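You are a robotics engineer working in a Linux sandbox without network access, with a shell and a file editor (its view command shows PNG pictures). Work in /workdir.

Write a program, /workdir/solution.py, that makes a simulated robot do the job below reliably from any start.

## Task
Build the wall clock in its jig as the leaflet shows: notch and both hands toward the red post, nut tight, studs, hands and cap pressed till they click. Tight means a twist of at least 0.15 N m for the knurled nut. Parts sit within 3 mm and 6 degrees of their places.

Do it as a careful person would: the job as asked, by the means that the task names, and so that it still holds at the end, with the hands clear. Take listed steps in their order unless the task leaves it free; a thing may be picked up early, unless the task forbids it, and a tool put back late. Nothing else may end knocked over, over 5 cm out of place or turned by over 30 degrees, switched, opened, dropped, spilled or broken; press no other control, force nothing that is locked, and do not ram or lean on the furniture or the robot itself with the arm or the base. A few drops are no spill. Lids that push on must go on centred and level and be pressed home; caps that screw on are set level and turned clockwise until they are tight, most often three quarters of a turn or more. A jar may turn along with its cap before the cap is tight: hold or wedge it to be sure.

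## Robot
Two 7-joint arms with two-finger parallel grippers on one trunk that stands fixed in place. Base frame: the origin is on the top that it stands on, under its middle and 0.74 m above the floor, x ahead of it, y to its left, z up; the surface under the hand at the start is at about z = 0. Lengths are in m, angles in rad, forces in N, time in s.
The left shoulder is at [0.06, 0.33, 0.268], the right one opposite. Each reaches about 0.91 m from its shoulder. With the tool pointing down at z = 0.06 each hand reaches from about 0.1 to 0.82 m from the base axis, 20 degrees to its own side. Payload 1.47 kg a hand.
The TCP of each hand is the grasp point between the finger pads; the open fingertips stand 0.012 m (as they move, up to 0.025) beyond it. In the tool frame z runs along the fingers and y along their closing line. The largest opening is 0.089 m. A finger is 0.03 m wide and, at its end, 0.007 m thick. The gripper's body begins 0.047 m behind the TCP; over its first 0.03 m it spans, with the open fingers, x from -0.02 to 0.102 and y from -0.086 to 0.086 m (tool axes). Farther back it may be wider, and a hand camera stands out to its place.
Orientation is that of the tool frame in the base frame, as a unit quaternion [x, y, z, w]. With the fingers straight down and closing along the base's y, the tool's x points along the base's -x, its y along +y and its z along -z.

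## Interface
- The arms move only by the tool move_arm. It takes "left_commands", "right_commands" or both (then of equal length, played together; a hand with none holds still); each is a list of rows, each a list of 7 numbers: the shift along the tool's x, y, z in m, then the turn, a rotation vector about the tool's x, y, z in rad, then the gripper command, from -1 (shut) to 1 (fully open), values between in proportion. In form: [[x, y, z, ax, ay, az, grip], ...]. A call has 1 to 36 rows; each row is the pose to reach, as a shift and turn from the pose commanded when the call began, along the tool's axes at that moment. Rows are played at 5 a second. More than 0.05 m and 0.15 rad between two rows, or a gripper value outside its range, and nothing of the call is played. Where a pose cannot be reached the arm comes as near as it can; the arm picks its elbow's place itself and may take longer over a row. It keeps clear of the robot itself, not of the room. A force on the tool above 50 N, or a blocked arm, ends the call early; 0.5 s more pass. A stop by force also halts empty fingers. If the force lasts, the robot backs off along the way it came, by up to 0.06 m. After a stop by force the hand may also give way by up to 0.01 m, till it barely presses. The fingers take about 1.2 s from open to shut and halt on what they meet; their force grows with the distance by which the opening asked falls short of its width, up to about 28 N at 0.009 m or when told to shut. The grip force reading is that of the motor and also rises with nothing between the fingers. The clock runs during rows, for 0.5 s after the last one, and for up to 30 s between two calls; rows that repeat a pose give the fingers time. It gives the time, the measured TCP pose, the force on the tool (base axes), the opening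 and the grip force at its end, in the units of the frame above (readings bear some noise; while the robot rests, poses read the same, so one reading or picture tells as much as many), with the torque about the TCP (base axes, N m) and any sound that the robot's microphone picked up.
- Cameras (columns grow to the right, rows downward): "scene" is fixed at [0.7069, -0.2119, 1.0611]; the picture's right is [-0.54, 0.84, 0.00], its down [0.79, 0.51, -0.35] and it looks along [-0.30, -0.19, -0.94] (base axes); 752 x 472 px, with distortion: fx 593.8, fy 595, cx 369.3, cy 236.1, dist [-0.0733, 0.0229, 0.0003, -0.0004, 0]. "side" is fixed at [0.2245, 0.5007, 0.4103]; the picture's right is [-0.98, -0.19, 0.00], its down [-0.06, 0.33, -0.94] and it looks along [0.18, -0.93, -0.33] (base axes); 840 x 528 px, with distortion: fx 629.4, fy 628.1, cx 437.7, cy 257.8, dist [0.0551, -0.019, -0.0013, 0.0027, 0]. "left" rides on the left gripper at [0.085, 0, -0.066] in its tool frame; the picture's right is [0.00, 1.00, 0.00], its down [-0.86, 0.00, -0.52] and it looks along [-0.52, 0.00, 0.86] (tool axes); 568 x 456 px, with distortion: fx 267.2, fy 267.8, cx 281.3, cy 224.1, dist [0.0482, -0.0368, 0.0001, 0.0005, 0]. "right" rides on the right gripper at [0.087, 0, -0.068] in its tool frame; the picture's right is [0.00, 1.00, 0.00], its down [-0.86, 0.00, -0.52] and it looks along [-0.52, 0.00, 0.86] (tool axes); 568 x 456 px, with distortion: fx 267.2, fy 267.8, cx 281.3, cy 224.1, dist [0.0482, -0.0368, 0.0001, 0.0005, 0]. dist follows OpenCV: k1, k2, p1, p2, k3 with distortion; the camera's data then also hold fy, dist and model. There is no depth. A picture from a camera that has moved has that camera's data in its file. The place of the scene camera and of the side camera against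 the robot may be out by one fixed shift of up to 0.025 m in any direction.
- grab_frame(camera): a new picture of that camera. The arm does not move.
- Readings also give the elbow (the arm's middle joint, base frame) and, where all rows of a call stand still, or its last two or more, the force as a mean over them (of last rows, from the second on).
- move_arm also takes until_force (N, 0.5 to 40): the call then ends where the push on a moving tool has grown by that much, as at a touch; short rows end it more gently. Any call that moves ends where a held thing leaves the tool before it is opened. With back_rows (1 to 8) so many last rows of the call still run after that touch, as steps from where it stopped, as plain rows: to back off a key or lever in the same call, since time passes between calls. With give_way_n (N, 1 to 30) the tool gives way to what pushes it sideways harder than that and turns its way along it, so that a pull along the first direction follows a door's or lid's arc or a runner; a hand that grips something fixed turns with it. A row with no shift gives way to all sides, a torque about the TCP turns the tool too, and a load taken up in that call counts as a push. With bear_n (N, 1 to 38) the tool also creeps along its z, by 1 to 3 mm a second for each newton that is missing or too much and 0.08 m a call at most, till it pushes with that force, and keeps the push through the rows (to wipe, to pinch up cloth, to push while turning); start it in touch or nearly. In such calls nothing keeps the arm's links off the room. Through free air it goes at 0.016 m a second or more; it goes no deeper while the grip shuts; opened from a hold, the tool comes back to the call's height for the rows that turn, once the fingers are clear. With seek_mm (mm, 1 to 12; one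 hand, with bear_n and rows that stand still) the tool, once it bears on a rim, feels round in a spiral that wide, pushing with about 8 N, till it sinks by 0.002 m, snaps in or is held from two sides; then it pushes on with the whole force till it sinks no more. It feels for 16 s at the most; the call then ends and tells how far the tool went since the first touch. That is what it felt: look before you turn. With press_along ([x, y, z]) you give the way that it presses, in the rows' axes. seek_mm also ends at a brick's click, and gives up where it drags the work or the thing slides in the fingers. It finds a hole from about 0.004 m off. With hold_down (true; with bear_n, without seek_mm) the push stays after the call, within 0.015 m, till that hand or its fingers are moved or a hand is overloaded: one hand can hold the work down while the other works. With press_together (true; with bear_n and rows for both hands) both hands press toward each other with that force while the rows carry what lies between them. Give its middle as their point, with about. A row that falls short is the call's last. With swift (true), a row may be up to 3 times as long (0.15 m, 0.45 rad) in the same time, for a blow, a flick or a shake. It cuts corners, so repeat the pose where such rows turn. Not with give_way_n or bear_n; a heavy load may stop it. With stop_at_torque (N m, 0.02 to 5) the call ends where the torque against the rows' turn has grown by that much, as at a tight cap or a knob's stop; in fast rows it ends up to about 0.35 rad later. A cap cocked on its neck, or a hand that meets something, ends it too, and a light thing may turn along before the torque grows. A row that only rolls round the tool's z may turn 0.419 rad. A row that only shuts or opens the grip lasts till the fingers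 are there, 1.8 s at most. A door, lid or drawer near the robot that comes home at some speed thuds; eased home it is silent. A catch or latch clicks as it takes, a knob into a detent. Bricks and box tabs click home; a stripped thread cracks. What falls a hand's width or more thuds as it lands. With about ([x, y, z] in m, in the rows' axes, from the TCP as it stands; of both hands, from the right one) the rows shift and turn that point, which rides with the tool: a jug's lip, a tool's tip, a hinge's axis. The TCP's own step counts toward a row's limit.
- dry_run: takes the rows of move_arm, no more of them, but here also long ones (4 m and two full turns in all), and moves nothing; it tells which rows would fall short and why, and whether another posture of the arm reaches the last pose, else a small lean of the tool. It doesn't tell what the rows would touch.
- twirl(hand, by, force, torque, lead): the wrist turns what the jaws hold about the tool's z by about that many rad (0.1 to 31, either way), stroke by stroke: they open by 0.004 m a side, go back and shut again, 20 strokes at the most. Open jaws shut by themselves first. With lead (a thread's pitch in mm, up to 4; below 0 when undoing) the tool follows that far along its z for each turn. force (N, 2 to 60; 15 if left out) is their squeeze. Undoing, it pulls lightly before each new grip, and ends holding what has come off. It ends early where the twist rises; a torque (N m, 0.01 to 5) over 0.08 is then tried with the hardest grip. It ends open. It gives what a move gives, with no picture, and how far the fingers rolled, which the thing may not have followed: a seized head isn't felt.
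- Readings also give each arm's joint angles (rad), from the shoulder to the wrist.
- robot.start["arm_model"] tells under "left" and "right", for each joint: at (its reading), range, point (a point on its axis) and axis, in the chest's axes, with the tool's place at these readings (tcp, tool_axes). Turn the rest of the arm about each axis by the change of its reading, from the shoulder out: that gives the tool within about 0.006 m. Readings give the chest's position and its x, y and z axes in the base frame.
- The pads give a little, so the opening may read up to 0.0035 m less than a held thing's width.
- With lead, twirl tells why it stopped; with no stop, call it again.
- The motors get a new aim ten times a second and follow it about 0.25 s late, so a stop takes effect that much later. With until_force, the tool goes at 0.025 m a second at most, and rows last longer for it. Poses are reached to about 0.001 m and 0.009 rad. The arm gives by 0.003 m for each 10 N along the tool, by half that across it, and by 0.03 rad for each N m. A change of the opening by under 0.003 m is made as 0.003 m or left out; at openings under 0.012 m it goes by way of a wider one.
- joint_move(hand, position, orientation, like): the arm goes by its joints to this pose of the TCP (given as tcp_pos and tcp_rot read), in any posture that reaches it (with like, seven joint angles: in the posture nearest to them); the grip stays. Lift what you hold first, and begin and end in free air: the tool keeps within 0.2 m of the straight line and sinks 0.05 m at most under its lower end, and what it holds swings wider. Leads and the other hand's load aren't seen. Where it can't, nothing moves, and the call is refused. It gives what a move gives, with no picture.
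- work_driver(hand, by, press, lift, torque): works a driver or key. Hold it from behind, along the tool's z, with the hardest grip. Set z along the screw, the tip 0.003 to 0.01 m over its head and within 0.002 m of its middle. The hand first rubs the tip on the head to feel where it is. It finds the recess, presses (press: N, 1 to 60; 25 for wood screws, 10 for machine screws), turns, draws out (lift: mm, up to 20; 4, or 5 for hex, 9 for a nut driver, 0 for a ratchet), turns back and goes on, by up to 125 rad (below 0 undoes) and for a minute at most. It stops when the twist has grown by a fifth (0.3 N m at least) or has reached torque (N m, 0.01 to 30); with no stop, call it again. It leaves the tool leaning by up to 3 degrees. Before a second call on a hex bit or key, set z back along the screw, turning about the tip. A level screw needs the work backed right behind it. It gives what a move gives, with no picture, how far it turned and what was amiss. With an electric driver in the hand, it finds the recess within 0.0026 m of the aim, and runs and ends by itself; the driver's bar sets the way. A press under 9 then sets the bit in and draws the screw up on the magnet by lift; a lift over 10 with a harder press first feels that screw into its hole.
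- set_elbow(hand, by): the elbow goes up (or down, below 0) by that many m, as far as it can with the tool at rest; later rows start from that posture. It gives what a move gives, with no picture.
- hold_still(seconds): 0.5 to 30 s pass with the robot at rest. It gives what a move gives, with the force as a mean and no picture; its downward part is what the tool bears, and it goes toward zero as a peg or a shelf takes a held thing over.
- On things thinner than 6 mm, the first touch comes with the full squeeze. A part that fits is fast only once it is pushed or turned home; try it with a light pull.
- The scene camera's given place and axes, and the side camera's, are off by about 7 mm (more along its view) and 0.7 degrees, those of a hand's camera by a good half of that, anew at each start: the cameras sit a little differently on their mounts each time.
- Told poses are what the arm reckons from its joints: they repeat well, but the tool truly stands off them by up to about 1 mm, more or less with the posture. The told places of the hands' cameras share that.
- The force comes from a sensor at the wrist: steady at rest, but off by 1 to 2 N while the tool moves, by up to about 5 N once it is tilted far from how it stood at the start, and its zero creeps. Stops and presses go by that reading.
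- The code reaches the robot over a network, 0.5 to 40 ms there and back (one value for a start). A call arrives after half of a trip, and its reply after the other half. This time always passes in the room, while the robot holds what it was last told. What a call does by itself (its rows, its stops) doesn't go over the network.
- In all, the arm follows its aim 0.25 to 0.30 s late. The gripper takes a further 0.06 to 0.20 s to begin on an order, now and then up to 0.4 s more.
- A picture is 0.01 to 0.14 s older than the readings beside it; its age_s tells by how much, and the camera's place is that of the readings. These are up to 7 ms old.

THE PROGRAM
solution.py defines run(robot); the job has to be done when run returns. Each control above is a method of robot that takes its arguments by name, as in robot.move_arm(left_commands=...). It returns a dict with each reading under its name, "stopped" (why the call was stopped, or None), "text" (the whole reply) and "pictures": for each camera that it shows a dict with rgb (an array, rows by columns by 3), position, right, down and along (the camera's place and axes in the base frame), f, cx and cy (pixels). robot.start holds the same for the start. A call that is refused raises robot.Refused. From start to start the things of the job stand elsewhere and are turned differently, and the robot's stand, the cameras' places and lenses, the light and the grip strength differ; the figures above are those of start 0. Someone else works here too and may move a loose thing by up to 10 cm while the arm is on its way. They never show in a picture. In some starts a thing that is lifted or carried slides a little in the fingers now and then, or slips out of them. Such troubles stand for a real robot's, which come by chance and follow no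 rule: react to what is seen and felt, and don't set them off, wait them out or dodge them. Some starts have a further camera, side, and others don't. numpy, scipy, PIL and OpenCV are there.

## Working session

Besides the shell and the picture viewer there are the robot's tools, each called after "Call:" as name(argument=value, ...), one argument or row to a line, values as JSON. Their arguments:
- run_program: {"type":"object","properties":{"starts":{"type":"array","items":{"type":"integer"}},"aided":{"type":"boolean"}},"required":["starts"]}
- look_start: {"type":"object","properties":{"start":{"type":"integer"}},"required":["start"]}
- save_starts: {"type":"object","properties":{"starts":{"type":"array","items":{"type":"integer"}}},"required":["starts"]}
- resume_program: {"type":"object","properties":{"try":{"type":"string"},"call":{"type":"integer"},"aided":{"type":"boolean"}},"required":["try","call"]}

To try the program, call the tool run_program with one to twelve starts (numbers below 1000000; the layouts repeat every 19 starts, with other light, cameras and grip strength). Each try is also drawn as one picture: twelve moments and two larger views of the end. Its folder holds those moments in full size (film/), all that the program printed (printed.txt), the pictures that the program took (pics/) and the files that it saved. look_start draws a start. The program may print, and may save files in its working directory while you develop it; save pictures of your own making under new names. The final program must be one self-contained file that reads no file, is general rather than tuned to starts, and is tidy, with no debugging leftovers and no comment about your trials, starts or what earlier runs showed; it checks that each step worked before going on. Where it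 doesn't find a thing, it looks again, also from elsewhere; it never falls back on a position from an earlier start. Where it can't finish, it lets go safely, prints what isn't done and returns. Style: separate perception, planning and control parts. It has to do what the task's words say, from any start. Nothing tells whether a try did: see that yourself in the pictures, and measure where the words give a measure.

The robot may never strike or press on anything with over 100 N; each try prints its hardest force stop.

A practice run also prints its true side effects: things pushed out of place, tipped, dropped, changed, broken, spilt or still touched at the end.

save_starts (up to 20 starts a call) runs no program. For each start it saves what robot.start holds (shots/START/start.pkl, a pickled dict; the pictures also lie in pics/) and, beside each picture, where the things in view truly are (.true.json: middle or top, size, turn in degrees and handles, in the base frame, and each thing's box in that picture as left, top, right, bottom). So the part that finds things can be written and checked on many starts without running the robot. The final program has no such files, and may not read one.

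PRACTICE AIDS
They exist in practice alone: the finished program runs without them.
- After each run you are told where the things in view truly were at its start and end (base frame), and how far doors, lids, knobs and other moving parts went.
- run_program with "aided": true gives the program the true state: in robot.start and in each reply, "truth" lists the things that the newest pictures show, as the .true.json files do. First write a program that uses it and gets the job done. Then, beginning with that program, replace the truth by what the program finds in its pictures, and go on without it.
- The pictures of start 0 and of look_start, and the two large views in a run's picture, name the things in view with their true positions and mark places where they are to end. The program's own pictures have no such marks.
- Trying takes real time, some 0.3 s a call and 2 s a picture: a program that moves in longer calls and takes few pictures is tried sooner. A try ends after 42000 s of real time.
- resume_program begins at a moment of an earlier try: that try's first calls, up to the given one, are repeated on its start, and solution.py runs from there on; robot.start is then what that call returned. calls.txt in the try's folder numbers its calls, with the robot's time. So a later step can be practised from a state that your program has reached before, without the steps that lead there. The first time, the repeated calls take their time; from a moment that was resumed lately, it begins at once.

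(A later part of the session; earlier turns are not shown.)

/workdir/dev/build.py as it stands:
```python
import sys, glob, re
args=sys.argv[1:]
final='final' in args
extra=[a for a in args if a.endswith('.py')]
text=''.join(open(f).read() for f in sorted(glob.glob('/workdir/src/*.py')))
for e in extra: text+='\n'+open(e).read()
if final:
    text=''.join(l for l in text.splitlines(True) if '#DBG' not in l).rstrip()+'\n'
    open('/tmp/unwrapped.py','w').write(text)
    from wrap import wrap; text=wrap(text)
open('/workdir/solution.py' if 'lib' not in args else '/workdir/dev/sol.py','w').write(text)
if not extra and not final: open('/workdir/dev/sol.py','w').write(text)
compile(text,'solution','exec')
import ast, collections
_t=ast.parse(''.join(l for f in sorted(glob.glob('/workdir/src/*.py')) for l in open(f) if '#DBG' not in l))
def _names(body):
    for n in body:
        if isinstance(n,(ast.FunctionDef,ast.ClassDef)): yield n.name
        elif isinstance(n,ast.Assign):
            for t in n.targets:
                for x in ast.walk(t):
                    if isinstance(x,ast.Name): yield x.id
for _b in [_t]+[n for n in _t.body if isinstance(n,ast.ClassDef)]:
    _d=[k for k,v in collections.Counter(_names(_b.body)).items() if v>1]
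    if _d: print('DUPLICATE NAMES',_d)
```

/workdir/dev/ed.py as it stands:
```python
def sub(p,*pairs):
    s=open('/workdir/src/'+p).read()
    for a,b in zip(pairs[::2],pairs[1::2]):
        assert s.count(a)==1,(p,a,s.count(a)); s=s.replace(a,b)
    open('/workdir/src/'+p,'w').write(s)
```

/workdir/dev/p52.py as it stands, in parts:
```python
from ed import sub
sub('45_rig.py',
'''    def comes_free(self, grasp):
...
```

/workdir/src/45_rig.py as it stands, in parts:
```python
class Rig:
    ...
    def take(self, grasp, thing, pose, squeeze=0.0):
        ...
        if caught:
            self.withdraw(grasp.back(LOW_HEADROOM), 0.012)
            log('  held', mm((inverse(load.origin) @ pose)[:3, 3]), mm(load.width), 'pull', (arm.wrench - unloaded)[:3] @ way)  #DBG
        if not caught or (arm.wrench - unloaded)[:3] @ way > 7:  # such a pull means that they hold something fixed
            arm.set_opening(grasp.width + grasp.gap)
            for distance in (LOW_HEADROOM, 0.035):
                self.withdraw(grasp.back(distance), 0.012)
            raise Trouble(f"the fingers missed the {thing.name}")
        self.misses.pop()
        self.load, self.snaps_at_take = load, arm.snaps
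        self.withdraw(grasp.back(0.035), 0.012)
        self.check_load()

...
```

```bash
cd /workdir && sed -n 360,690p src/50_job.py; cat src/60_debug.py
```

```text
    def turn_on_shaft(self, part, error):
        """Takes hold of a part that lies askew on its seat, and turns it straight."""
        rig, arm, seat = self.rig, self.arm, self.bench.seat(part)
        hub = make_pose((part.grips[0], 0, max(part.tips, 0.0) + 0.002))
        ways = [[seat @ flat_pose(0, 0, turn) @ hub @ fingers_at(np.zeros(3), yaw) for turn in (error, 0.0)] for yaw in (0, np.pi)]
        arm.set_opening(2 * part.radius + 0.008)
        askew, straight = ways[rig.reach([[shifted(way[0], 0.05 * Z)] for way in ways], f"the {part.name}")]
        arm.settle(shifted(askew, 0.025 * Z), 0.005 * Z, 0.0004)
        arm.touch(-0.025 * Z, stride=0.002)
        arm.set_opening(0)
        arm.move(shifted(straight, (arm.aim - askew)[2, 3] * Z), swing=0.05, about=place(inverse(askew), seat[:3, 3]), stop_at_torque=0.15)
        arm.set_opening(2 * part.radius + 0.006)

    def mount_face(self):
        self.due = FACE
        if self.bench.dial is None:
            self.take_face()
        elif self.scout.sees_face_seated():
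            return
        else:
            self.retake_face()
        self.lay_face()
        self.check_face()

    def take_face(self):
        """Takes the face off its stand by the rim and brings it over the shaft."""
        rig, arm, bench = self.rig, self.arm, self.bench
        self.pinch, self.on_stand = self.choose_pinch(), bench.face
        self.scout.align_scene_camera()
        arm.set_opening(Pinch.OPENING)
        chain = self.pinch.chain(bench.face, bench.face_seat)
        rig.reach([chain], "the rim of the face", margin=0.002, solids=bench.obstacles(bench.face))
        self.pinch_rim([self.pinch.scoop(bench.face, share) for share in np.linspace(0, 1, 13)])
        arm.move(chain[3], stride=0.012, swing=0.04)
        rig.check_load()
        arm.move(chain[5], stride=0.02, swing=0.06, about=rig.load.held[:3, 3])

    def retake_face(self):
        """Lifts a face that has come to rest short of its seat off the shaft again."""
        rig, arm, bench, dial = self.rig, self.arm, self.bench, self.bench.dial
        arm.set_opening(Pinch.OPENING)
        before = self.pinch.tool(dial, depth=-0.012)
        chain = [shifted(before, 0.04 * Z), before, *self.pinch.ending(bench.face_seat)]
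        rig.reach([chain], "the rim of the face", margin=0.002, solids=bench.obstacles(dial))
        arm.move(before, until_force=4)
        self.pinch_rim([self.pinch.tool(dial)])
        bench.face, bench.dial = self.on_stand, None
        arm.move(self.pinch.tool(flat_pose(*dial[:2, 3], yaw_of(dial), Pinch.CARRY)), stride=0.004, about=rig.load.held[:3, 3])

    def pinch_rim(self, way):
        """Brings the open fingers round the rim of the face by way of these poses, and shuts them on it."""
        arm, start = self.arm, self.arm.aim
        arm.move(way[0], stride=0.003, until_force=4)
        if np.linalg.norm((arm.pose - way[0])[:3, 3]) > 0.005:
            arm.move(start)
            raise Trouble("the fingers ran into the rim of the face")
        arm.play(way)
        arm.set_opening(0)
        arm.wait(0.5)
        if not 0.002 < arm.opening < 0.008:
            arm.set_opening(Pinch.OPENING)
            arm.play(way[::-1])
            arm.move(start)
            raise Trouble("the fingers missed the rim of the face")
        arm.lost_load = False
        held = inverse(self.pinch.tool(make_pose(FACE_THICKNESS * Z)))
        self.rig.load = Load(FACE, held, arm.opening, self.pinch.scoop(self.on_stand, 1))

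    def lay_face(self):
        """Lowers the face in the hand over the shaft and the red post."""
        rig, arm, bench = self.rig, self.arm, self.bench
        rig.check_load()
        self.scout.sight_held_face()
        post = (RED_POST_TOP + 0.001, RED_POST[0], NOTCH_HALF_WIDTH - RED_POST_RADIUS)
        search = HoleSearch(shaft_barriers(FACE.hole, FACE.seat) + [post], (0.0008, 0.0008, 0.007), 0.0115)
        rig.insert(bench.face_seat, search, SHAFT_TIP + 0.004, force=1.5, tries=12, on_retry=self.scout.sight_held_face)
        rig.release()
        arm.move(arm.aim @ make_pose(-0.026 * Z), stride=0.005)
        arm.shift(0.07 * Z)
        bench.seat_face()

    def check_face(self):
        if not self.scout.sees_face_seated():
            raise Trouble("the face does not lie on its seat")

    def straddle_nut(self):
        """Brings the open fingers round the nut, just above the face; twirling lets the hand drift."""
        arm, point = self.arm, self.bench.shaft[:3, 3] + (self.bench.dial[2, 3] + 0.003) * Z
        if arm.opening < NUT_BODY.width + 0.008:
            arm.set_opening(NUT_BODY.width + 0.012)
        tool = fingers_at(point, yaw_of(arm.pose))
        if np.linalg.norm((arm.pose - tool)[:3, 3]) > 0.01:
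            tools = [fingers_at(point, yaw) for yaw in ALL_ROUND]
            chains = [[shifted(tool, 0.04 * Z), shifted(tool, 0.002 * Z)] for tool in tools]
            tool = tools[self.rig.reach(chains, "the nut", margin=0.001)]
        arm.move(tool, until_force=5)

    def tighten_nut(self):
        """Runs the nut down until the twist rises, and tries it once more with the wrist."""
        arm = self.arm
        self.lay_on(NUT)
        for _ in range(12):
            self.straddle_nut()
            arm.call("twirl", None, hand=arm.side, by=9, torque=self.TIGHT)
            if arm.reply["stopped"] and "twist" in arm.reply["stopped"]:
                arm.set_opening(0)
                arm.wait(0.5)
                gripped = abs(arm.opening - NUT_BODY.width) < 0.004
                before = arm.pose  #DBG
                twist = arm.line(arm.aim @ make_pose(turn=0.25 * Z), swing=0.015)
                stopped = arm.play(twist, stop_at_torque=0.19)["stopped"]
                log('nut check', gripped, stopped, np.degrees(turn_of(inverse(before) @ arm.pose)), arm.reading('wrist_torque'))  #DBG
                arm.set_opening(NUT_BODY.width + 0.01)
                if gripped and stopped:
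                    self.check_on_shaft(NUT)
                    self.check_face()
                    return
        self.check_on_shaft(NUT)
        raise Trouble("the nut did not get tight")

    def mount_hand(self, part):
        """A hand is pressed home while the fingers keep it straight; if it slides in them, it is pressed from above."""

        def aim():
            self.arm.shift(-0.001 * Z)
            self.aim_hand(part)

        self.lay_on(part)
        if not self.has_clicked:
            self.straighten(part)
            self.press_on_shaft(part, 0.008, yaw_of(self.bench.shaft) + np.array([0, np.pi]), aim)
        if abs(self.check_on_shaft(part)) > SKEW_LIMIT:
            self.faults.append(f"the {part.name} does not point to the red post")

    def mount_cap(self):
        self.lay_on(CAP)
        self.press_on_shaft(CAP, 0.0, yaw_of(self.arm.aim) + ALL_ROUND)
        self.check_on_shaft(CAP)

    def press_on_shaft(self, part, opening, yaws, on_touch=None):
        self.rig.rise(SHAFT_TIP + 0.015)
        top = self.bench.shaft[:3, 3] + (part.seat + part.height + 0.001) * Z
        tools = [hand_down(top + fingertip(opening) * Z, yaw) for yaw in yaws]
        if not self.click(f"the {part.name}", tools, opening, top, on_touch=on_touch):
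            self.write_off(part)

    @property
    def has_clicked(self):
        """Whether a click has been heard since the latest part was taken."""
        return self.arm.snaps > self.rig.snaps_at_take

    def click(self, name, tools, opening, point, share=0.0, on_touch=None):
        """Presses a part until it clicks, unless it has clicked on its way in. Tells whether the fingers met it."""
        for more in (1.0, 1.2, 1.35):
            if not self.has_clicked and not self.rig.press_home(tools, opening, point, more * share, on_touch):
                return False
        if not self.has_clicked:
            self.faults.append(f"{name} did not click")
            log('UNCLICKED', name)  #DBG
        return True

    # Studs. They lie on their sides, so a level hand sets them in; it reaches only some holes, and a hand
    # from above takes them on from there.

    def mount_stud(self, count):
        """Gets the studs in the face up to this count."""
        bench = self.bench
        if len(bench.studs) < count:
            self.enter_stud()
        else:
            self.check_stud()
        if bench.studs[-1] == self.entry and count < 4:
            self.move_stud()
        self.press_stud(bench.studs[-1])
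        self.rig.view(); _tell(self.rig, STUD_BODY, bench.hole(bench.studs[-1]))  #DBG

    def enter_stud(self):
        """Sets a loose stud into the open hole that a level hand reaches best."""
        rig, bench = self.rig, self.bench
        self.fetch(STUD_BODY)
        held = rig.load.held
        rig.load.held = held @ flat_pose(0, 0, np.pi * (held[2, 0] > 0))
        rig.view(); _tell(rig, STUD_BODY, rig.load_pose)  #DBG
        ways = list(itertools.product(bench.open_holes, np.radians(np.arange(-60, 61, 12))))
        chains = [[bench.hole(*way) @ make_pose((back, 0, height)) @ inverse(rig.load.held)
                   for back, height in ((0.03, 0.022), (0, 0.02), (0, 0.004))] for way in ways]
        self.entry, turn = ways[rig.reach(chains, "a hole for a stud", margin=0.001, solids=bench.obstacles(spare=0.025))]
        dial, support = self.scout.measure_dial([rig.view()])
        _tell(rig, STUD_BODY, rig.load_pose)  #DBG
        shift = place(dial, STUD_HOLES[self.entry]) - bench.hole(self.entry)[:3, 3] if support > 0.5 else np.zeros(3)
        self.arm.move(shifted(bench.hole(self.entry, turn), 0.017 * Z) @ inverse(rig.load.held))
        self.set_stud(self.entry, shifted(bench.hole(self.entry, turn), shift), 0.0006)

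    def press_stud(self, index):
        """The studs lie beyond the posts that bear the face, so one finger holds it down while the other presses."""
        height, span = STUD_BODY.height + 0.0008, FULL_OPENING + FINGER_THICKNESS
        top = self.bench.hole(index) @ make_pose(height * Z)
        chords = [top @ flat_pose(0, 0, skew) @ make_pose(turn=-height / span * Y) for skew in (-0.44, 0.44)]
        tools = [chord @ hand_down((-FULL_OPENING / 2 - 0.001, 0, fingertip(FULL_OPENING)), side * np.pi / 2)
                 for chord in chords for side in (1, -1)]
        if not self.click(f"the stud at {3 * (4 - index)} o'clock", tools, FULL_OPENING, top[:3, 3], 0.52):
            raise Trouble("the fingers did not meet the stud")
        self.arm.set_opening(0.03)

    def set_stud(self, index, seat, spread):
        search = HoleSearch([(seat[2, 3] + STUD_PIN, 0.0, 0.0008)], (spread, spread, 0.0))
        self.rig.insert(seat, search, seat[2, 3] + STUD_PIN + 0.003, doubt=STUD_PIN)
        self.rig.release()
        self.bench.studs.append(index)
        self.arm.shift(0.03 * Z)
        self.check_stud()

    def check_stud(self):
        """Makes sure by sight that the latest stud stands in its hole; if not, it has to be searched for."""
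        bench = self.bench
        if not self.scout.sees_stud(bench.studs[-1]):
            self.rig.dropped = STUD_BODY, bench.hole(bench.studs.pop())[:3, 3]
            raise Trouble("a stud did not stay in its hole")

    def move_stud(self):
        """Takes the latest stud from above out of its hole and sets it into another."""
        rig, arm, bench = self.rig, self.arm, self.bench
        source, target = bench.studs[-1], bench.open_holes[0]
        pose, way = shifted(bench.hole(source), 0.001 * Z), (bench.hole(target) - bench.hole(source))[:3, 3]
        grasps = [Grasp(fingers_at(pose[:3, 3] + 0.002 * Z, yaw), STUD_BODY.width, 0.012, spare=None) for yaw in ALL_ROUND + yaw_of(pose)]
        arm.set_opening(grasps[0].width + grasps[0].gap)
        chains = [[grasp.back(0.04), shifted(grasp.back(0.045), way), shifted(grasp.back(0.001), way)] for grasp in grasps]
        grasp = grasps[rig.reach(chains, "a stud in the face", margin=0.001)]
        rig.view(); _tell(rig, STUD_BODY, pose)  #DBG
        try:
            rig.take(grasp, STUD_BODY, pose)
        finally:
            if rig.has_taken:
                bench.studs.pop()
        rig.rise(SHAFT_TIP + 0.016)
        arm.shift(way)
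        rig.check_load()
        self.set_stud(target, shifted(pose, way - 0.001 * Z), 0.0004)

    # The whole

    def retrieve(self, thing, point):
        """Finds what has been lost at a point; a part that was lost over the shaft may have fallen into place."""
        bench, part = self.bench, self.due
        if thing is BODIES.get(part, part) and np.linalg.norm((point - bench.shaft[:3, 3])[:2]) < 0.015:
            if part is FACE:
                bench.seat_face()
                return
            error, support = self.scout.measure_seated(part)
            if support > 0.55 and np.linalg.norm(error[:2, 3]) < 0.006 and error[2, 3] > -0.0012:
                bench.stack.append(part)
                return
        if isinstance(thing, Body):
            self.scout.missing.append(thing)
        if thing is not FACE:
            self.scout.look_for(thing, point)

    def empty_hand(self):
        """Sets down what the hand holds: a flat part goes back to where it lay if it can, the rest to an open spot."""
        rig = self.rig
        for attempt in range(4):
            rig.rise(SHAFT_TIP + 0.025)
            if rig.load is None:
                return
            thing = rig.load.thing
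            with suppress(Trouble):
                if thing is FACE:
                    rig.set_down([rig.load.origin])
                elif isinstance(thing, Body) or attempt > 0:
                    self.put_away()
                else:
                    self.bench.waiting[thing] = rig.set_down([rig.load.origin])
        if rig.load is not None:
            raise Trouble(f"the {rig.load.thing.name} could not be set down")

    def recover(self):
        """After a step has failed: puts down what the hand holds, lifts it clear and finds what has been dropped."""
        rig = self.rig
        self.empty_hand()
        if rig.dropped is not None:
            (thing, point), rig.dropped = rig.dropped, None
            log('DROPPED', thing.name, 'at', mm(place(inverse(self.bench.jig), point)))  #DBG
            self.arm.wait(2); self.arm.set_opening(0.03); rig.look_twice(point * (1, 1, 0) + 0.04 * Z, 0.24, (1.35, 1.1)); _tell(rig, thing, make_pose(point))  #DBG
            self.retrieve(thing, point)

    def stand_clear(self):
        """Leaves the hand empty and well above the clock."""
        with suppress(Trouble, self.robot.Refused):
            self.empty_hand()
        if self.rig.load is not None:
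            self.rig.let_go()
        self.rig.rise(0.2)

    def persist(self, step):
        """Tries a step until it works. If it never does, tells what went wrong last."""
        reason = None
        for _ in range(self.ATTEMPTS):
            try:
                if reason is not None and self.rig is not None:
                    self.recover()
                step()
                return None
            except Exception as trouble:  # whatever went wrong, the hand has to let go safely
                log('TROUBLE', trouble, '' if isinstance(trouble, Trouble) else traceback.format_exc())  #DBG
                if _LOG.get('strict'): raise  #DBG
                reason = str(trouble)
        return reason

    def build(self):
        """Does the steps in turn, and tells what is not done."""
        steps = self.steps()
        for number, (name, step) in enumerate(steps):
            if not _LOG.get('from', 0) <= number <= _LOG.get('to', 99): continue  #DBG
            _save(self, number, name)  #DBG
            reason = self.persist(step)
            if reason is not None:
                self.faults += [f"{name}: {reason}"] + [later for later, _ in steps[number + 1:]]
                break
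        if self.rig is not None:
            self.stand_clear()
        return self.faults


def run(robot):
    for shortfall in Job(robot).build():
        print("Not done:", shortfall)
def _caller():  #DBG
    return next(f.name for f in traceback.extract_stack()[::-1] if f.name not in ('_caller', 'view', 'look_at', 'look_twice'))  #DBG
def _snap(rig, name):  #DBG
    a = rig.arm; r = a.grabbed; cam = next(iter(r['pictures'])); _LOG['truth'] = r.get('truth')  #DBG
    ld = rig.load  #DBG
    pickle.dump({'pic': dict(r['pictures'][cam]), 'tool': a.pose if cam == a.side else None, 'tool_': a.pose, 'w': a.opening, 'truth': r.get('truth'), 'q': a.posture, 'mount': rig.mount if cam == a.side else np.eye(4), 'jig': rig.bench.jig, 'shaft': rig.bench.shaft, 'load': ld and (ld.thing.name, ld.held)}, open('%04d_%s.pkl' % (_LOG['calls'], name), 'wb'))  #DBG
_NAMES = {'hanger': ('steel hanger', (.021, 0, .001)), 'rubber washer': ('rubber washer', (0, 0, .0015)), 'brass washer': ('brass washer', (0, 0, .001)), 'nut': ('knurled nut', (0, 0, .0045)), 'hour hand': ('short hour hand', (.018, 0, .0035)), 'minute hand': ('long minute hand', (.028, 0, .0035)), 'cap': ('white cap', (0, 0, .0055)), 'stud': ('hour stud', (0, 0, .002)), 'face': ('poured clock face', (0, 0, -.003)), 'clock face': ('poured clock face', (0, 0, .003))}  #DBG
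def _tell(rig, thing, pose):  #DBG
    name, off = _NAMES[getattr(thing, 'name', thing)]; c = place(pose, off)  #DBG
    ts = [t for t in _LOG.get('truth') or [] if t['name'] == name]  #DBG
    if not ts: return log('    TRUTH', name, 'not shown') if _LOG.get('truth') is not None else None  #DBG
    t = min(ts, key=lambda t: np.linalg.norm(t['centre'] - c)); d = np.array(t['centre']) - c  #DBG
    log('    TRUTH', name, 'minus expected: tool', mm(d @ rig.arm.pose[:3, :3]).round(1), 'jig', mm(d @ rig.bench.jig[:3, :3]).round(1), 'yaw', round(np.degrees(wrap(np.radians(t['yaw'] + 90) - yaw_of(pose)))), 'tilt', t['tilt'], round(np.degrees(np.arccos(np.clip(pose[2, 2], -1, 1)))), t['foot_top_z'])  #DBG
def _watch_over(job):  #DBG
    def hook(a):  #DBG
        if a is not job.arm: return  #DBG
        c, r = a.kinematics.balls(a.posture, np.zeros((0, 4))); b = job.bench; s = b.room() + b.things()  #DBG
        g = np.array([x.distance(c[0]) - r for x in s]); i, j = np.unravel_index(g.argmin(), g.shape)  #DBG
        if g.min() < 0.004: log('LINK CLOSE', mm(g.min()), 'solid', i, 'ball', j, a.posture)  #DBG
    def peek(name):  #DBG
        job.arm.picture('scene' if job.rig.load and job.rig.load.thing is FACE else None); _snap(job.rig, name)  #DBG
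        if job.rig.load: _tell(job.rig, job.rig.load.thing, job.rig.load_pose)  #DBG
    _LOG['hook'] = hook; _LOG['peek'] = peek  #DBG
def _save(job, number, name):  #DBG
    log('STEP', number, name)  #DBG
    names = {id(v): k for k, v in globals().items() if isinstance(v, (Part, Body)) or (isinstance(v, type) and v.__module__ == Job.__module__)}  #DBG
    names[id(job.robot)] = 'robot'  #DBG
    class P(pickle.Pickler):  #DBG
        def persistent_id(s, o): return names.get(id(o))  #DBG
    if job.arm is None: return  #DBG
    reply = job.arm.reply; job.arm.grabbed = None; job.arm.reply = {k: v for k, v in reply.items() if k != 'pictures'}  #DBG
    with open('state_%02d.pk' % number, 'wb') as f: P(f).dump((job, number, _LOG['calls']))  #DBG
def _restore(robot, path):  #DBG
    class U(pickle.Unpickler):  #DBG
        def persistent_load(s, k): return robot if k == 'robot' else globals()[k]  #DBG
    job, _LOG['from'], _LOG['calls'] = U(open(path, 'rb')).load(); _watch_over(job); job.arm.kinematics.__dict__.pop('link_balls', None); job.arm.planner = Planner(job.arm.kinematics); job.bench.__dict__.setdefault('surprises', [])  #DBG
    job.__dict__.setdefault('due', None); job.scout.__dict__.setdefault('scene_error', None); job.__dict__.setdefault('faults', []); job.rig.__dict__.setdefault('misses', []); job.rig.__dict__.setdefault('berth', .006)  #DBG
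    return job  #DBG
def run(robot):  #DBG
    _watch(6000)  #DBG
    try:  #DBG
        job = _restore(robot, RESUME) if 'RESUME' in globals() else Job(robot)  #DBG
        for shortfall in job.build(): print('Not done:', shortfall); log('NOT DONE', shortfall)  #DBG
        log('END'); job.arm.picture('scene'); _snap(job.rig, 'end')  #DBG
    except BaseException: log(traceback.format_exc()); print('EXC')  #DBG
```

```bash
cd /workdir/dev && cat > p53.py <<'EOF'
from ed import sub
sub('45_rig.py', """        self.misses.pop()
        self.load, self.snaps_at_take = load, arm.snaps
""", """        self.load, self.snaps_at_take, self.misses = load, arm.snaps, []
""")
EOF
python3 p53.py && cd .. && python3 dev/build.py final && python3 dev/lint.py solution.py | grep -v WORD; python3 dev/build.py dev/e44.py; tail -5 solution.py; cat src/34_grasps.py
```

```text
        for shortfall in job.build(): print('Not done:', shortfall); log('NOT DONE', shortfall)  #DBG
        log('END'); job.arm.picture('scene'); _snap(job.rig, 'end')  #DBG
    except BaseException: log(traceback.format_exc()); print('EXC')  #DBG

_LOG['to']=1
# ----------------------------------------------------------------------------------------------------------------------
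# Grasps
# ----------------------------------------------------------------------------------------------------------------------

TIP = fingertip(0.015)
ALL_ROUND = np.arange(12) * np.pi / 6
PAD_END = TIP - 0.002
LOW_HEADROOM = 0.007
PUSH_OPENING = 0.04
STUD_OFFSET = -0.0115  # a stud is held at the pads' edge, so that its pin stands clear of the fingers


@dataclass
class Grasp:
    tool: np.ndarray
    width: float  # of the part between the pads
    gap: float = 0.011  # by how much more the jaws are open before they shut
    cost: float = 0.0
    spare: float = 0.001  # the fingertips feel for what the part lies on and stay this far off it; None if they don't
    headroom: float = 0.0  # the hand comes straight down from this height; up to there it comes along its fingers

    @property
    def way(self):
        return -Z if self.headroom else self.tool[:3, 2]

    def back(self, distance):
        rise = min(distance, self.headroom)
        return shifted(self.tool, rise * Z - (distance - rise) * self.tool[:3, 2])

    def chain(self):
        """Above the part, and at the part with enough lift for the clearance from its support not to count."""
        return [self.back(0.025), shifted(self.tool, 0.0025 * Z)]

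    def likeness(self, other):
        """1 if the fingers stand as in the other grasp; near 0 if they are elsewhere or turned by half a radian."""
        step = inverse(self.tool) @ other.tool
        return np.exp((abs(step[1, 1]) + step[2, 2] - 2) / 0.04 - (np.linalg.norm(step[:3, 3]) / 0.02) ** 2)

    def following(self, old, new):
        """The grasp after its part has turned out to lie at the new pose rather than the old one."""
        tool = turned(self.tool, old[:3, 3], turn_of(new @ inverse(old)) * Z)
        return replace(self, tool=shifted(tool, (new - old)[:3, 3] * (1, 1, 0)))


def fingers_at(point, yaw, lean=0.0, offset=0.0):
    """The tool pose that has a point between the fingertips, `offset` from their middle toward the camera."""
    return hand_down(point, yaw, lean) @ make_pose((-offset, 0, -TIP))


def lowest_corner(tool):
    return place(tool, [(-FINGER_HALF_WIDTH, 0, TIP), (FINGER_HALF_WIDTH, 0, TIP)])[:, 2].min()


def squared(held):
    """The pose of a part in the tool frame once the pads have centred it and turned its flanks to themselves."""
    axis = held[:3, 2]
    if abs(axis[1]) > 0.7:
        return held
    return shifted(turned(held, held[:3, 3], np.cross(axis, unit(axis * (1, 0, 1)))), -held[1, 3] * Y)


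def distinct(grasps, count, step):
    """The best grasps that differ by about this step in how the hand is turned."""
    chosen = {}
    for grasp in sorted(grasps, key=lambda grasp: grasp.cost):
        chosen.setdefault(tuple(np.round(grasp.tool[:3, ::2] / step).flat), grasp)
    return list(chosen.values())[:count]


def clearances(tool, balls, solids, shifts):
    """The least gap between the spheres of a tool and the solids, after each of the shifts."""
    return (distance_to(solids, place(tool, balls[:, :3]) + shifts[:, None]) - balls[:, 3]).min(1)


def headroom_of(tool, balls, solids):
    """From how high the hand can come straight down to a pose; 0 if it can't get there from any height."""
    steps = np.array([0.008, 0.018, 0.032, 0.05])[:, None]
    for headroom, way in ((np.inf, -Z), (LOW_HEADROOM, tool[:3, 2])):
        if clearances(tool, balls, solids, LOW_HEADROOM * Z - steps * way).min() > -0.0005:
            return headroom
    return 0.0


def part_grasps(part, pose, solids, awkward=False):
    """The grasps of a flat part, however it lies, that bring the pads far enough down its edges.

    The pads end short of the fingertips, so on a bare surface only the corners of far-leaning fingers get a hold.
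    For a part in an `awkward` place, more turns, offsets and openings of the hand are tried."""
    solids = [solid for solid in solids if solid.distance(pose[:3, 3]) < 0.2]
    if not part.straight:
        solids += part_solids(part, pose)[1:]
    slants = [(0.0, 0.0), (-0.2, -0.009), (0.2, 0.009), (-0.6, -0.013), (0.6, 0.013), (-1.15, -0.0214)]
    slants += [(0.0, -0.011), (0.0, 0.011), (-0.9, -0.0165)] * awkward
    turns = np.arange(24) * np.pi / 12 if awkward else ALL_ROUND
    if part.straight or (part.blade and not awkward):
        turns = turns[np.abs(np.sin(turns)) < 0.3]
    tilted_washer = not part.blade and abs(pose[2, 2]) < 0.9999
    along = np.arctan2(pose[1, 2], pose[0, 2]) if tilted_washer else np.arctan2(-pose[0, 1], pose[1, 1])
    sinks = np.linspace(0, max(part.height / 2 - part.tips, 0.0025), 9)
    skew_cost = (2 if pose[2, 2] > 0 else 12) * bool(part.blade)  # rolled about its blade, a hand ends up on its side
    width, grasps = 2 * part.radius, []
    for gap in (0.012, 0.005)[:1 + awkward]:
        balls = np.r_[gripper_balls(width + gap), gripper_balls(width)[:56]]
        for (rank, x), turn, (lean, offset) in itertools.product(enumerate(part.grips), turns, slants):
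            edge = place(pose, x * X + np.linspace(0, part.height, 21)[:, None] * Z)
            tool = fingers_at(edge[10], along + turn, lean, offset)
            tool = shifted(tool, (edge[10, 2] - lowest_corner(tool)) * Z)
            free = np.cumprod(clearances(tool, balls, solids, np.outer([LOW_HEADROOM, *-sinks], Z)) > -0.0005).sum() - 1
            if free <= 0:
                continue
            tool, grounded = shifted(tool, -sinks[free - 1] * Z), free < len(sinks)
            across, upward, ahead = place(inverse(tool), edge).T
            hold = part.height * np.mean((np.abs(across) < FINGER_HALF_WIDTH) & (ahead < PAD_END))
            headroom = hold > 0.0006 and headroom_of(tool, balls, solids)
            if headroom:
                cost = (2.2 * abs(lean) ** 0.5 + 1500 * max(0.0018 - hold, 0) + 0.5 * grounded + 0.2 * rank
                        + 30 * abs(offset) * (lean == 0) + 1.0 * (gap < 0.01) + 1.5 * np.isfinite(headroom)
                        + skew_cost * abs(np.sin(turn)) + 3 * abs(upward[-1] - upward[0]) / part.height)
                grasps.append(Grasp(tool, width, gap, cost, 0.0 if grounded else None, headroom))
    return distinct(grasps, 70, 0.4) if awkward else distinct(grasps, 14, 0.1)


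def makeshift_grasps(part, pose, solids):
    """Grasps that only serve to lay a flat part aside: by its faces if it stands on its rim, or by a hand's blade."""
    places = (part.blade[-2][0], 0.022, -0.012) if part in (HOUR, MINUTE) else ()
    sections = [(x, 2 * np.interp(x, *zip(*part.blade)), 0.002) for x in places]  # place, width and thickness
    hub, grasps = Ball(place(pose, part.height / 2 * Z), part.height / 2), []
    for x, width, thickness in [(0.0, 2 * part.radius, part.height)] * on_its_rim(pose) + sections:
        frame = pose @ make_pose((x, 0, thickness / 2))
        if on_its_rim(pose):
            frame = frame @ flat_pose(0, 0, np.arctan2(pose[2, 0], -pose[2, 1])) @ make_pose(turn=np.pi / 2 * X)
            width, thickness = thickness, width
        stub = replace(HANGER, radius=width / 2, height=thickness, tips=min(thickness - 0.004, 0.002), grips=(0.0,))
        grasps += part_grasps(stub, frame @ make_pose(-thickness / 2 * Z), solids + [hub] * (x != 0), True)[:30]
    return [replace(grasp, cost=grasp.cost + 10) for grasp in grasps]


def mounting_grasps(item, level):
    """The grasps in which a loose part can be mounted; there are none if it lies the wrong way."""
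    foot = item.centre * (1, 1, 0) + (level + 0.001) * Z
    if item.body is STUD_BODY:
        along = np.arctan2(item.axis[1], item.axis[0])
        tools = [fingers_at(foot, along, 0, STUD_OFFSET)] if abs(item.axis[2]) < 0.15 else []
    else:
        tools = [fingers_at(foot + 0.001 * Z, yaw) for yaw in ALL_ROUND] if item.axis[2] > 0.98 else []
    return [Grasp(tool, item.body.width) for tool in tools]


def regrasp(body, pose):
    """A grasp in which a loose part could be mounted once it has been let go at this pose and has come to rest."""
    axis = pose[:3, 2] * (1, 1, 0) + 1e-6 * X if body is STUD_BODY else Z
    return mounting_grasps(Item(body, axis_pose(body, place(pose, body.middle), axis)), 0.004)[0]


def bites(item):
    """The ways for the jaws to shut on a loose part: yaws, turns away from them, line of touch, width and cost."""
    body, along = item.body, np.arctan2(item.axis[1], item.axis[0])
    flank = place(item.pose, np.linspace(0, body.height, 21)[:, None] * Z)
    if abs(item.axis[2]) > 0.97:
        yield [0.0], np.arange(48) * np.pi / 24, flank, body.width, np.zeros(48)
    else:
        turns = np.array([0, -0.2, 0.2, -0.4, 0.4] if body is STUD_BODY else [0.0])
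        yield [along, along + np.pi], turns, flank, body.width, 2 * np.abs(turns)
    if body is not NUT_BODY and abs(item.axis[2]) < 0.15:  # it can also be taken by its ends, or from corner to corner
        corners = place(item.pose, body.corners)
        for slant in np.radians(np.arange(36, 145, 18)):
            across = corners @ heading(along + slant + np.pi / 2)
            ends = np.array([corners[np.abs(across - end) < 0.0004].mean(0) for end in (across.min(), across.max())])
            touch, cost = np.r_[ends - 0.002 * Z, ends[::-1] + 0.002 * Z], 0.8 + 0.8 * abs(np.sin(2 * slant))
            yield [along + slant, along + slant + np.pi], np.zeros(1), touch, np.ptp(across), np.full(1, cost)


def shifting_grasps(item, level, gap, solids):
    """The best grasps of any kind, the jaws open by `gap` more than the part is wide, that keep the gripper clear.

    Nothing else may lie between the pads, either."""
    solids = [solid for solid in solids if solid.distance(item.centre) < 0.3]
    best_offset = STUD_OFFSET if item.body is STUD_BODY and abs(item.axis[2]) > 0.97 else 0.0
    leans = np.outer((0.3, 0.6, 0.85, 1.05), (-1, 1)).ravel().tolist() + [0.0]
    offsets = np.outer((0.006, 0.0105, 0.013), (-1, 1)).ravel().tolist() + [0.0]
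    grasps = []
    for yaws, turns, touch, width, turn_costs in bites(item):
        middle, balls = touch.mean(0), np.r_[gripper_balls(width + gap), gripper_balls(0.0)[:56]]
        spins = np.array([turned(np.eye(4), middle, turn * Z) for turn in turns])
        for yaw, lean, offset, lift in itertools.product(yaws, leans, offsets, (0.001, 0.003, 0.005)):
            tool = fingers_at(middle, yaw, lean, offset)
            tool = tool @ make_pose(Z * (lowest_corner(tool) - level - lift) / np.cos(lean))
            x, _, z = place(inverse(tool), touch).T
            on_pads = (np.abs(x) < FINGER_HALF_WIDTH - 0.002) & (z < PAD_END)
            hold = np.linalg.norm(touch[-1] - touch[0]) * np.mean(on_pads)
            if hold > 0.0035:
                tools = spins @ tool
                centres = np.einsum("nab,mb->nma", tools[:, :3, :3], balls[:, :3]) + tools[:, None, :3, 3] + 0.0025 * Z
                rooms = (distance_to(solids, centres) - balls[:, 3]).min(1)
                costs = (0.8 * abs(lean) + 25 * abs(offset - best_offset) + 150 * max(0.007 - hold, 0) + turn_costs
                         + 500 * np.maximum(0.0035 - rooms, 0) + 0.0075 / gap)
                grasps += [Grasp(tools[index], width, gap, costs[index]) for index in np.flatnonzero(rooms > 0.0002)]
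    return distinct(grasps, 60, 0.4)


def escapes(thing, pose, solids, lengths):
    """The shifts by which a part could slide without running into anything; those toward most room come first."""
    corners, shares = place(pose, thing.corners), np.linspace(0, 1, 8)[1:, None, None]
    shifts = [length * heading(yaw) for length in lengths for yaw in np.arange(48) * np.pi / 24]
    shifts = [shift for shift in shifts if distance_to(solids, corners + 0.003 * Z + shares * shift).min() > -0.0015]
    above = pose[:3, 3] + np.outer((0.02, 0.06), Z)
    return sorted(shifts, key=lambda shift: -distance_to(solids, above + shift).sum())


def stroke(tool, shift, balls, solids, cost):
    """The start and the end of a level stroke of the tool, or None if there is no room for it."""
    room = clearances(tool, balls, solids, np.linspace(0.002 * Z, 0.002 * Z + shift, 7)).min()
    ends = [Grasp(pose, 0.0, cost=cost + 500 * max(0.003 - room, 0), headroom=room > 0.001 and headroom_of(pose, balls, solids))
            for pose in (tool, shifted(tool, shift))]
    return ends if all(end.headroom for end in ends) else None


def pushes(item, level, solids):
    """Strokes by which one finger of the open hand pushes a loose part along; the best first."""
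    solids = [solid for solid in solids if solid.distance(item.centre) < 0.35]
    corners, balls, strokes = place(item.pose, item.body.corners), gripper_balls(PUSH_OPENING), []
    for rank, shift in enumerate(escapes(item.body, item.pose, solids, (0.03,))):
        along, way = np.arctan2(shift[1], shift[0]), unit(shift)
        for quarter, side, lean in itertools.product(range(4), (-1, 1), (0.0, -0.5, 0.5, -1.0)):
            finger = side * (PUSH_OPENING + FINGER_THICKNESS) / 2 * Y
            tool = fingers_at(item.centre, along + quarter * np.pi / 2, lean, 0.012 * np.sign(lean)) @ make_pose(-finger)
            tool = shifted(tool, (level + 0.0015 - lowest_corner(tool)) * Z)
            centres = place(tool, balls[:, :3])
            front = (centres @ way + balls[:, 3])[(side * balls[:, 1] > 0) & (centres[:, 2] < level + 0.016)].max()
            tool = shifted(tool, ((corners @ way).min() - 0.002 - front) * way)
            strokes.append(stroke(tool, shift, balls, solids, 0.05 * rank + abs(lean)))
    return sorted(filter(None, strokes), key=lambda ends: ends[0].cost)[:60]


def drags(part, pose, solids):
    """Strokes that draw a flat part along under a corner of the shut fingers; the best first."""
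    solids = [solid for solid in solids if solid.distance(pose[:3, 3]) < 0.35]
    corners, balls, strokes = place(pose, part.corners), gripper_balls(0.0), []
    shifts = escapes(part, pose, solids, (0.03, 0.06))[:10]
    for x in [0.0] + ([-0.011, 0.022, part.blade[-2][0]] if part.blade else []):
        point = place(pose, (x, 0, 0.001 if x else part.height / 2))
        point[2] = corners[np.linalg.norm(corners - point, axis=1) < 0.014, 2].max(initial=point[2])
        for yaw, lean, side in itertools.product(np.arange(24) * np.pi / 12, (0.3, 0.6, 0.9, 1.15), (-1, 1)):
            tool = fingers_at(point, yaw, side * lean, side * FINGER_HALF_WIDTH)
            if headroom_of(tool, balls, solids):
                options = (stroke(tool, shift, balls, solids, 0.2 * rank + lean) for rank, shift in enumerate(shifts))
                strokes.append(next(filter(None, options), None))
    return sorted(filter(None, strokes), key=lambda ends: ends[0].cost)[:60]


def setting_down(thing, held):
    """The best two ways (cost, tool pose) to set a part down at the origin so that it comes to rest rightly."""
    options = []
    rolls = (-0.6, 0.6) if isinstance(thing, Part) and abs(held[1, 2]) > 0.7 else (0.0,)
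    for lean, roll in itertools.product(np.arange(-23, 17) * 0.05, rolls):
        tool = make_pose(turn=roll * X) @ hand_down(np.zeros(3), 0.0, lean)
        tool = shifted(tool, -place(tool @ held, thing.middle))
        underside, tilt = thing.underside(tool @ held), np.arccos(np.clip((tool @ held)[2, 2], -1, 1))
        floor = min(underside, lowest_corner(tool) - 0.012 * abs(np.sin(roll)))
        if thing is STUD_BODY:
            tilt = max(abs(np.pi / 2 - tilt) - 0.45 * (abs(held[2, 2]) > 0.8), 0)
        elif thing not in (CAP_BODY, HOUR, MINUTE):
            tilt = min(tilt, np.pi - tilt)
        options.append((6 * tilt + 150 * (underside - floor) + (0.1 + 3 * abs(roll)) * abs(lean), shifted(tool, -floor * Z)))
    return sorted(options, key=lambda option: option[0])[:2]


def righting_costs(grasps, thing, pose):
    """For each grasp of a part that lies at the pose, how hard it would be to set it down the right way."""
    return np.array([setting_down(thing, squared(inverse(grasp.tool) @ pose))[0][0] for grasp in grasps])


@dataclass
class Pinch:
    """A way to take the face by its rim: at an angle from the notch, with the tool's y up (1) or down (-1)."""
    angle: float
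    side: int

    OPENING, DEPTH, PITCH, TILT, CARRY = 0.018, 0.016, np.radians(22), np.radians(8), 0.122

    def tool(self, face, pitch=0.0, depth=DEPTH):
        out, up = heading(self.angle), self.side * Z
        rim = out * FACE_RADIUS - FACE_THICKNESS / 2 * Z
        flat = make_pose(rim + out * (TIP - depth), np.array([np.cross(out, up), up, -out]).T)
        return face @ turned(flat, rim, pitch * np.cross(out, Z))

    def scoop(self, face, share):
        """The stand is too low for a level hand, so the hand comes in pitched and tips the face up to meet it."""
        out = heading(self.angle)
        tipped = face @ turned(np.eye(4), -out * STAND_RADIUS - FACE_THICKNESS * Z, share * self.TILT * np.cross(out, Z))
        return self.tool(tipped, (1 - share) * self.PITCH)

    def chain(self, face, seat):
        """From before the face on its stand to behind the face on its seat."""
        lifted, over = (shifted(pose, (self.CARRY - pose[2, 3]) * Z) for pose in (face, seat))
        halfway = flat_pose(*(lifted + over)[:2, 3] / 2, yaw_of(lifted + over), self.CARRY)
        return [self.tool(face, self.PITCH, -0.015), self.scoop(face, 0), self.scoop(face, 1),
                self.tool(lifted), self.tool(halfway), *self.ending(seat)]

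    def ending(self, seat):
        """Over the seat, on it, and drawn back from it."""
        face = shifted(seat, FACE_THICKNESS * Z)
        return [self.tool(shifted(face, (self.CARRY - face[2, 3]) * Z)), self.tool(face), self.tool(face, depth=-0.008)]


def notch_hook(face, turn, height, side, flip, lean):
    """The tool pose that has one finger of the jaws, open by 0.05, in the notch of a face turned on its stand."""
    upright = hand_down((0.1095, side * 0.0285, fingertip(0.05) + height), flip)
    leaning = turned(upright, (0.0945, 0, height), lean * Y)
    return face @ flat_pose(0, 0, turn) @ flat_pose(0.007 * max(-lean, 0), 0) @ leaning


class HoleSearch:
    """Works out how a held part is off from the places and heights at which it was stopped on its way down.

    Each barrier is given by the height of its top, its x in the part's frame and the play that the part has on it.
    A part that rests on a barrier may seem to be lower than that by `give`."""

    def __init__(self, barriers, spreads, give=0.0025):
        self.barriers, self.give = sorted(barriers, reverse=True), give
        random = np.random.default_rng(0)
        self.errors = random.normal(size=(4000, 3)) * spreads * random.choice([1, 2, 4], (4000, 1))
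        self.weights = np.exp(-0.3 * np.linalg.norm(self.errors / np.maximum(spreads, 1e-9), axis=1))

    def is_through(self, height):
        return height < self.barriers[-1][0] - self.give

    def explains(self, height):
        return any(abs(top - height) < 0.0018 for top, _, _ in self.barriers)

    def chances(self, offsets):
        """For each barrier, error and offset (x, y, yaw), the chance of passing."""
        x, y, yaw = np.moveaxis(self.errors + np.asarray(offsets)[..., None, :], -1, 0)
        return np.array([0.5 + 0.47 * np.tanh((play + 0.0002 - np.hypot(x, y + arm * yaw)) / 0.0003) for _, arm, play in self.barriers])

    def stopped(self, offset, height):
        """Takes a stop into account and tells the offset to try next."""
        index = int(np.argmin([abs(top - height) for top, _, _ in self.barriers]))
        chances = self.chances(offset)
        self.weights = self.weights * chances[:index].prod(0) * (1 - chances[index])
        self.weights /= self.weights.sum()
        trials = -self.errors[np.random.default_rng(0).choice(len(self.errors), 150, p=self.weights)]
        return trials[np.argmax(self.chances(trials).prod(0) @ self.weights)]


def shaft_barriers(hole, seat):
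    """The steps of the shaft that a part with this hole has to pass."""
    return [(top, 0.0, max(hole - radius, 0.0003)) for radius, top in SHAFT_STEPS if top > seat + 0.002]
```

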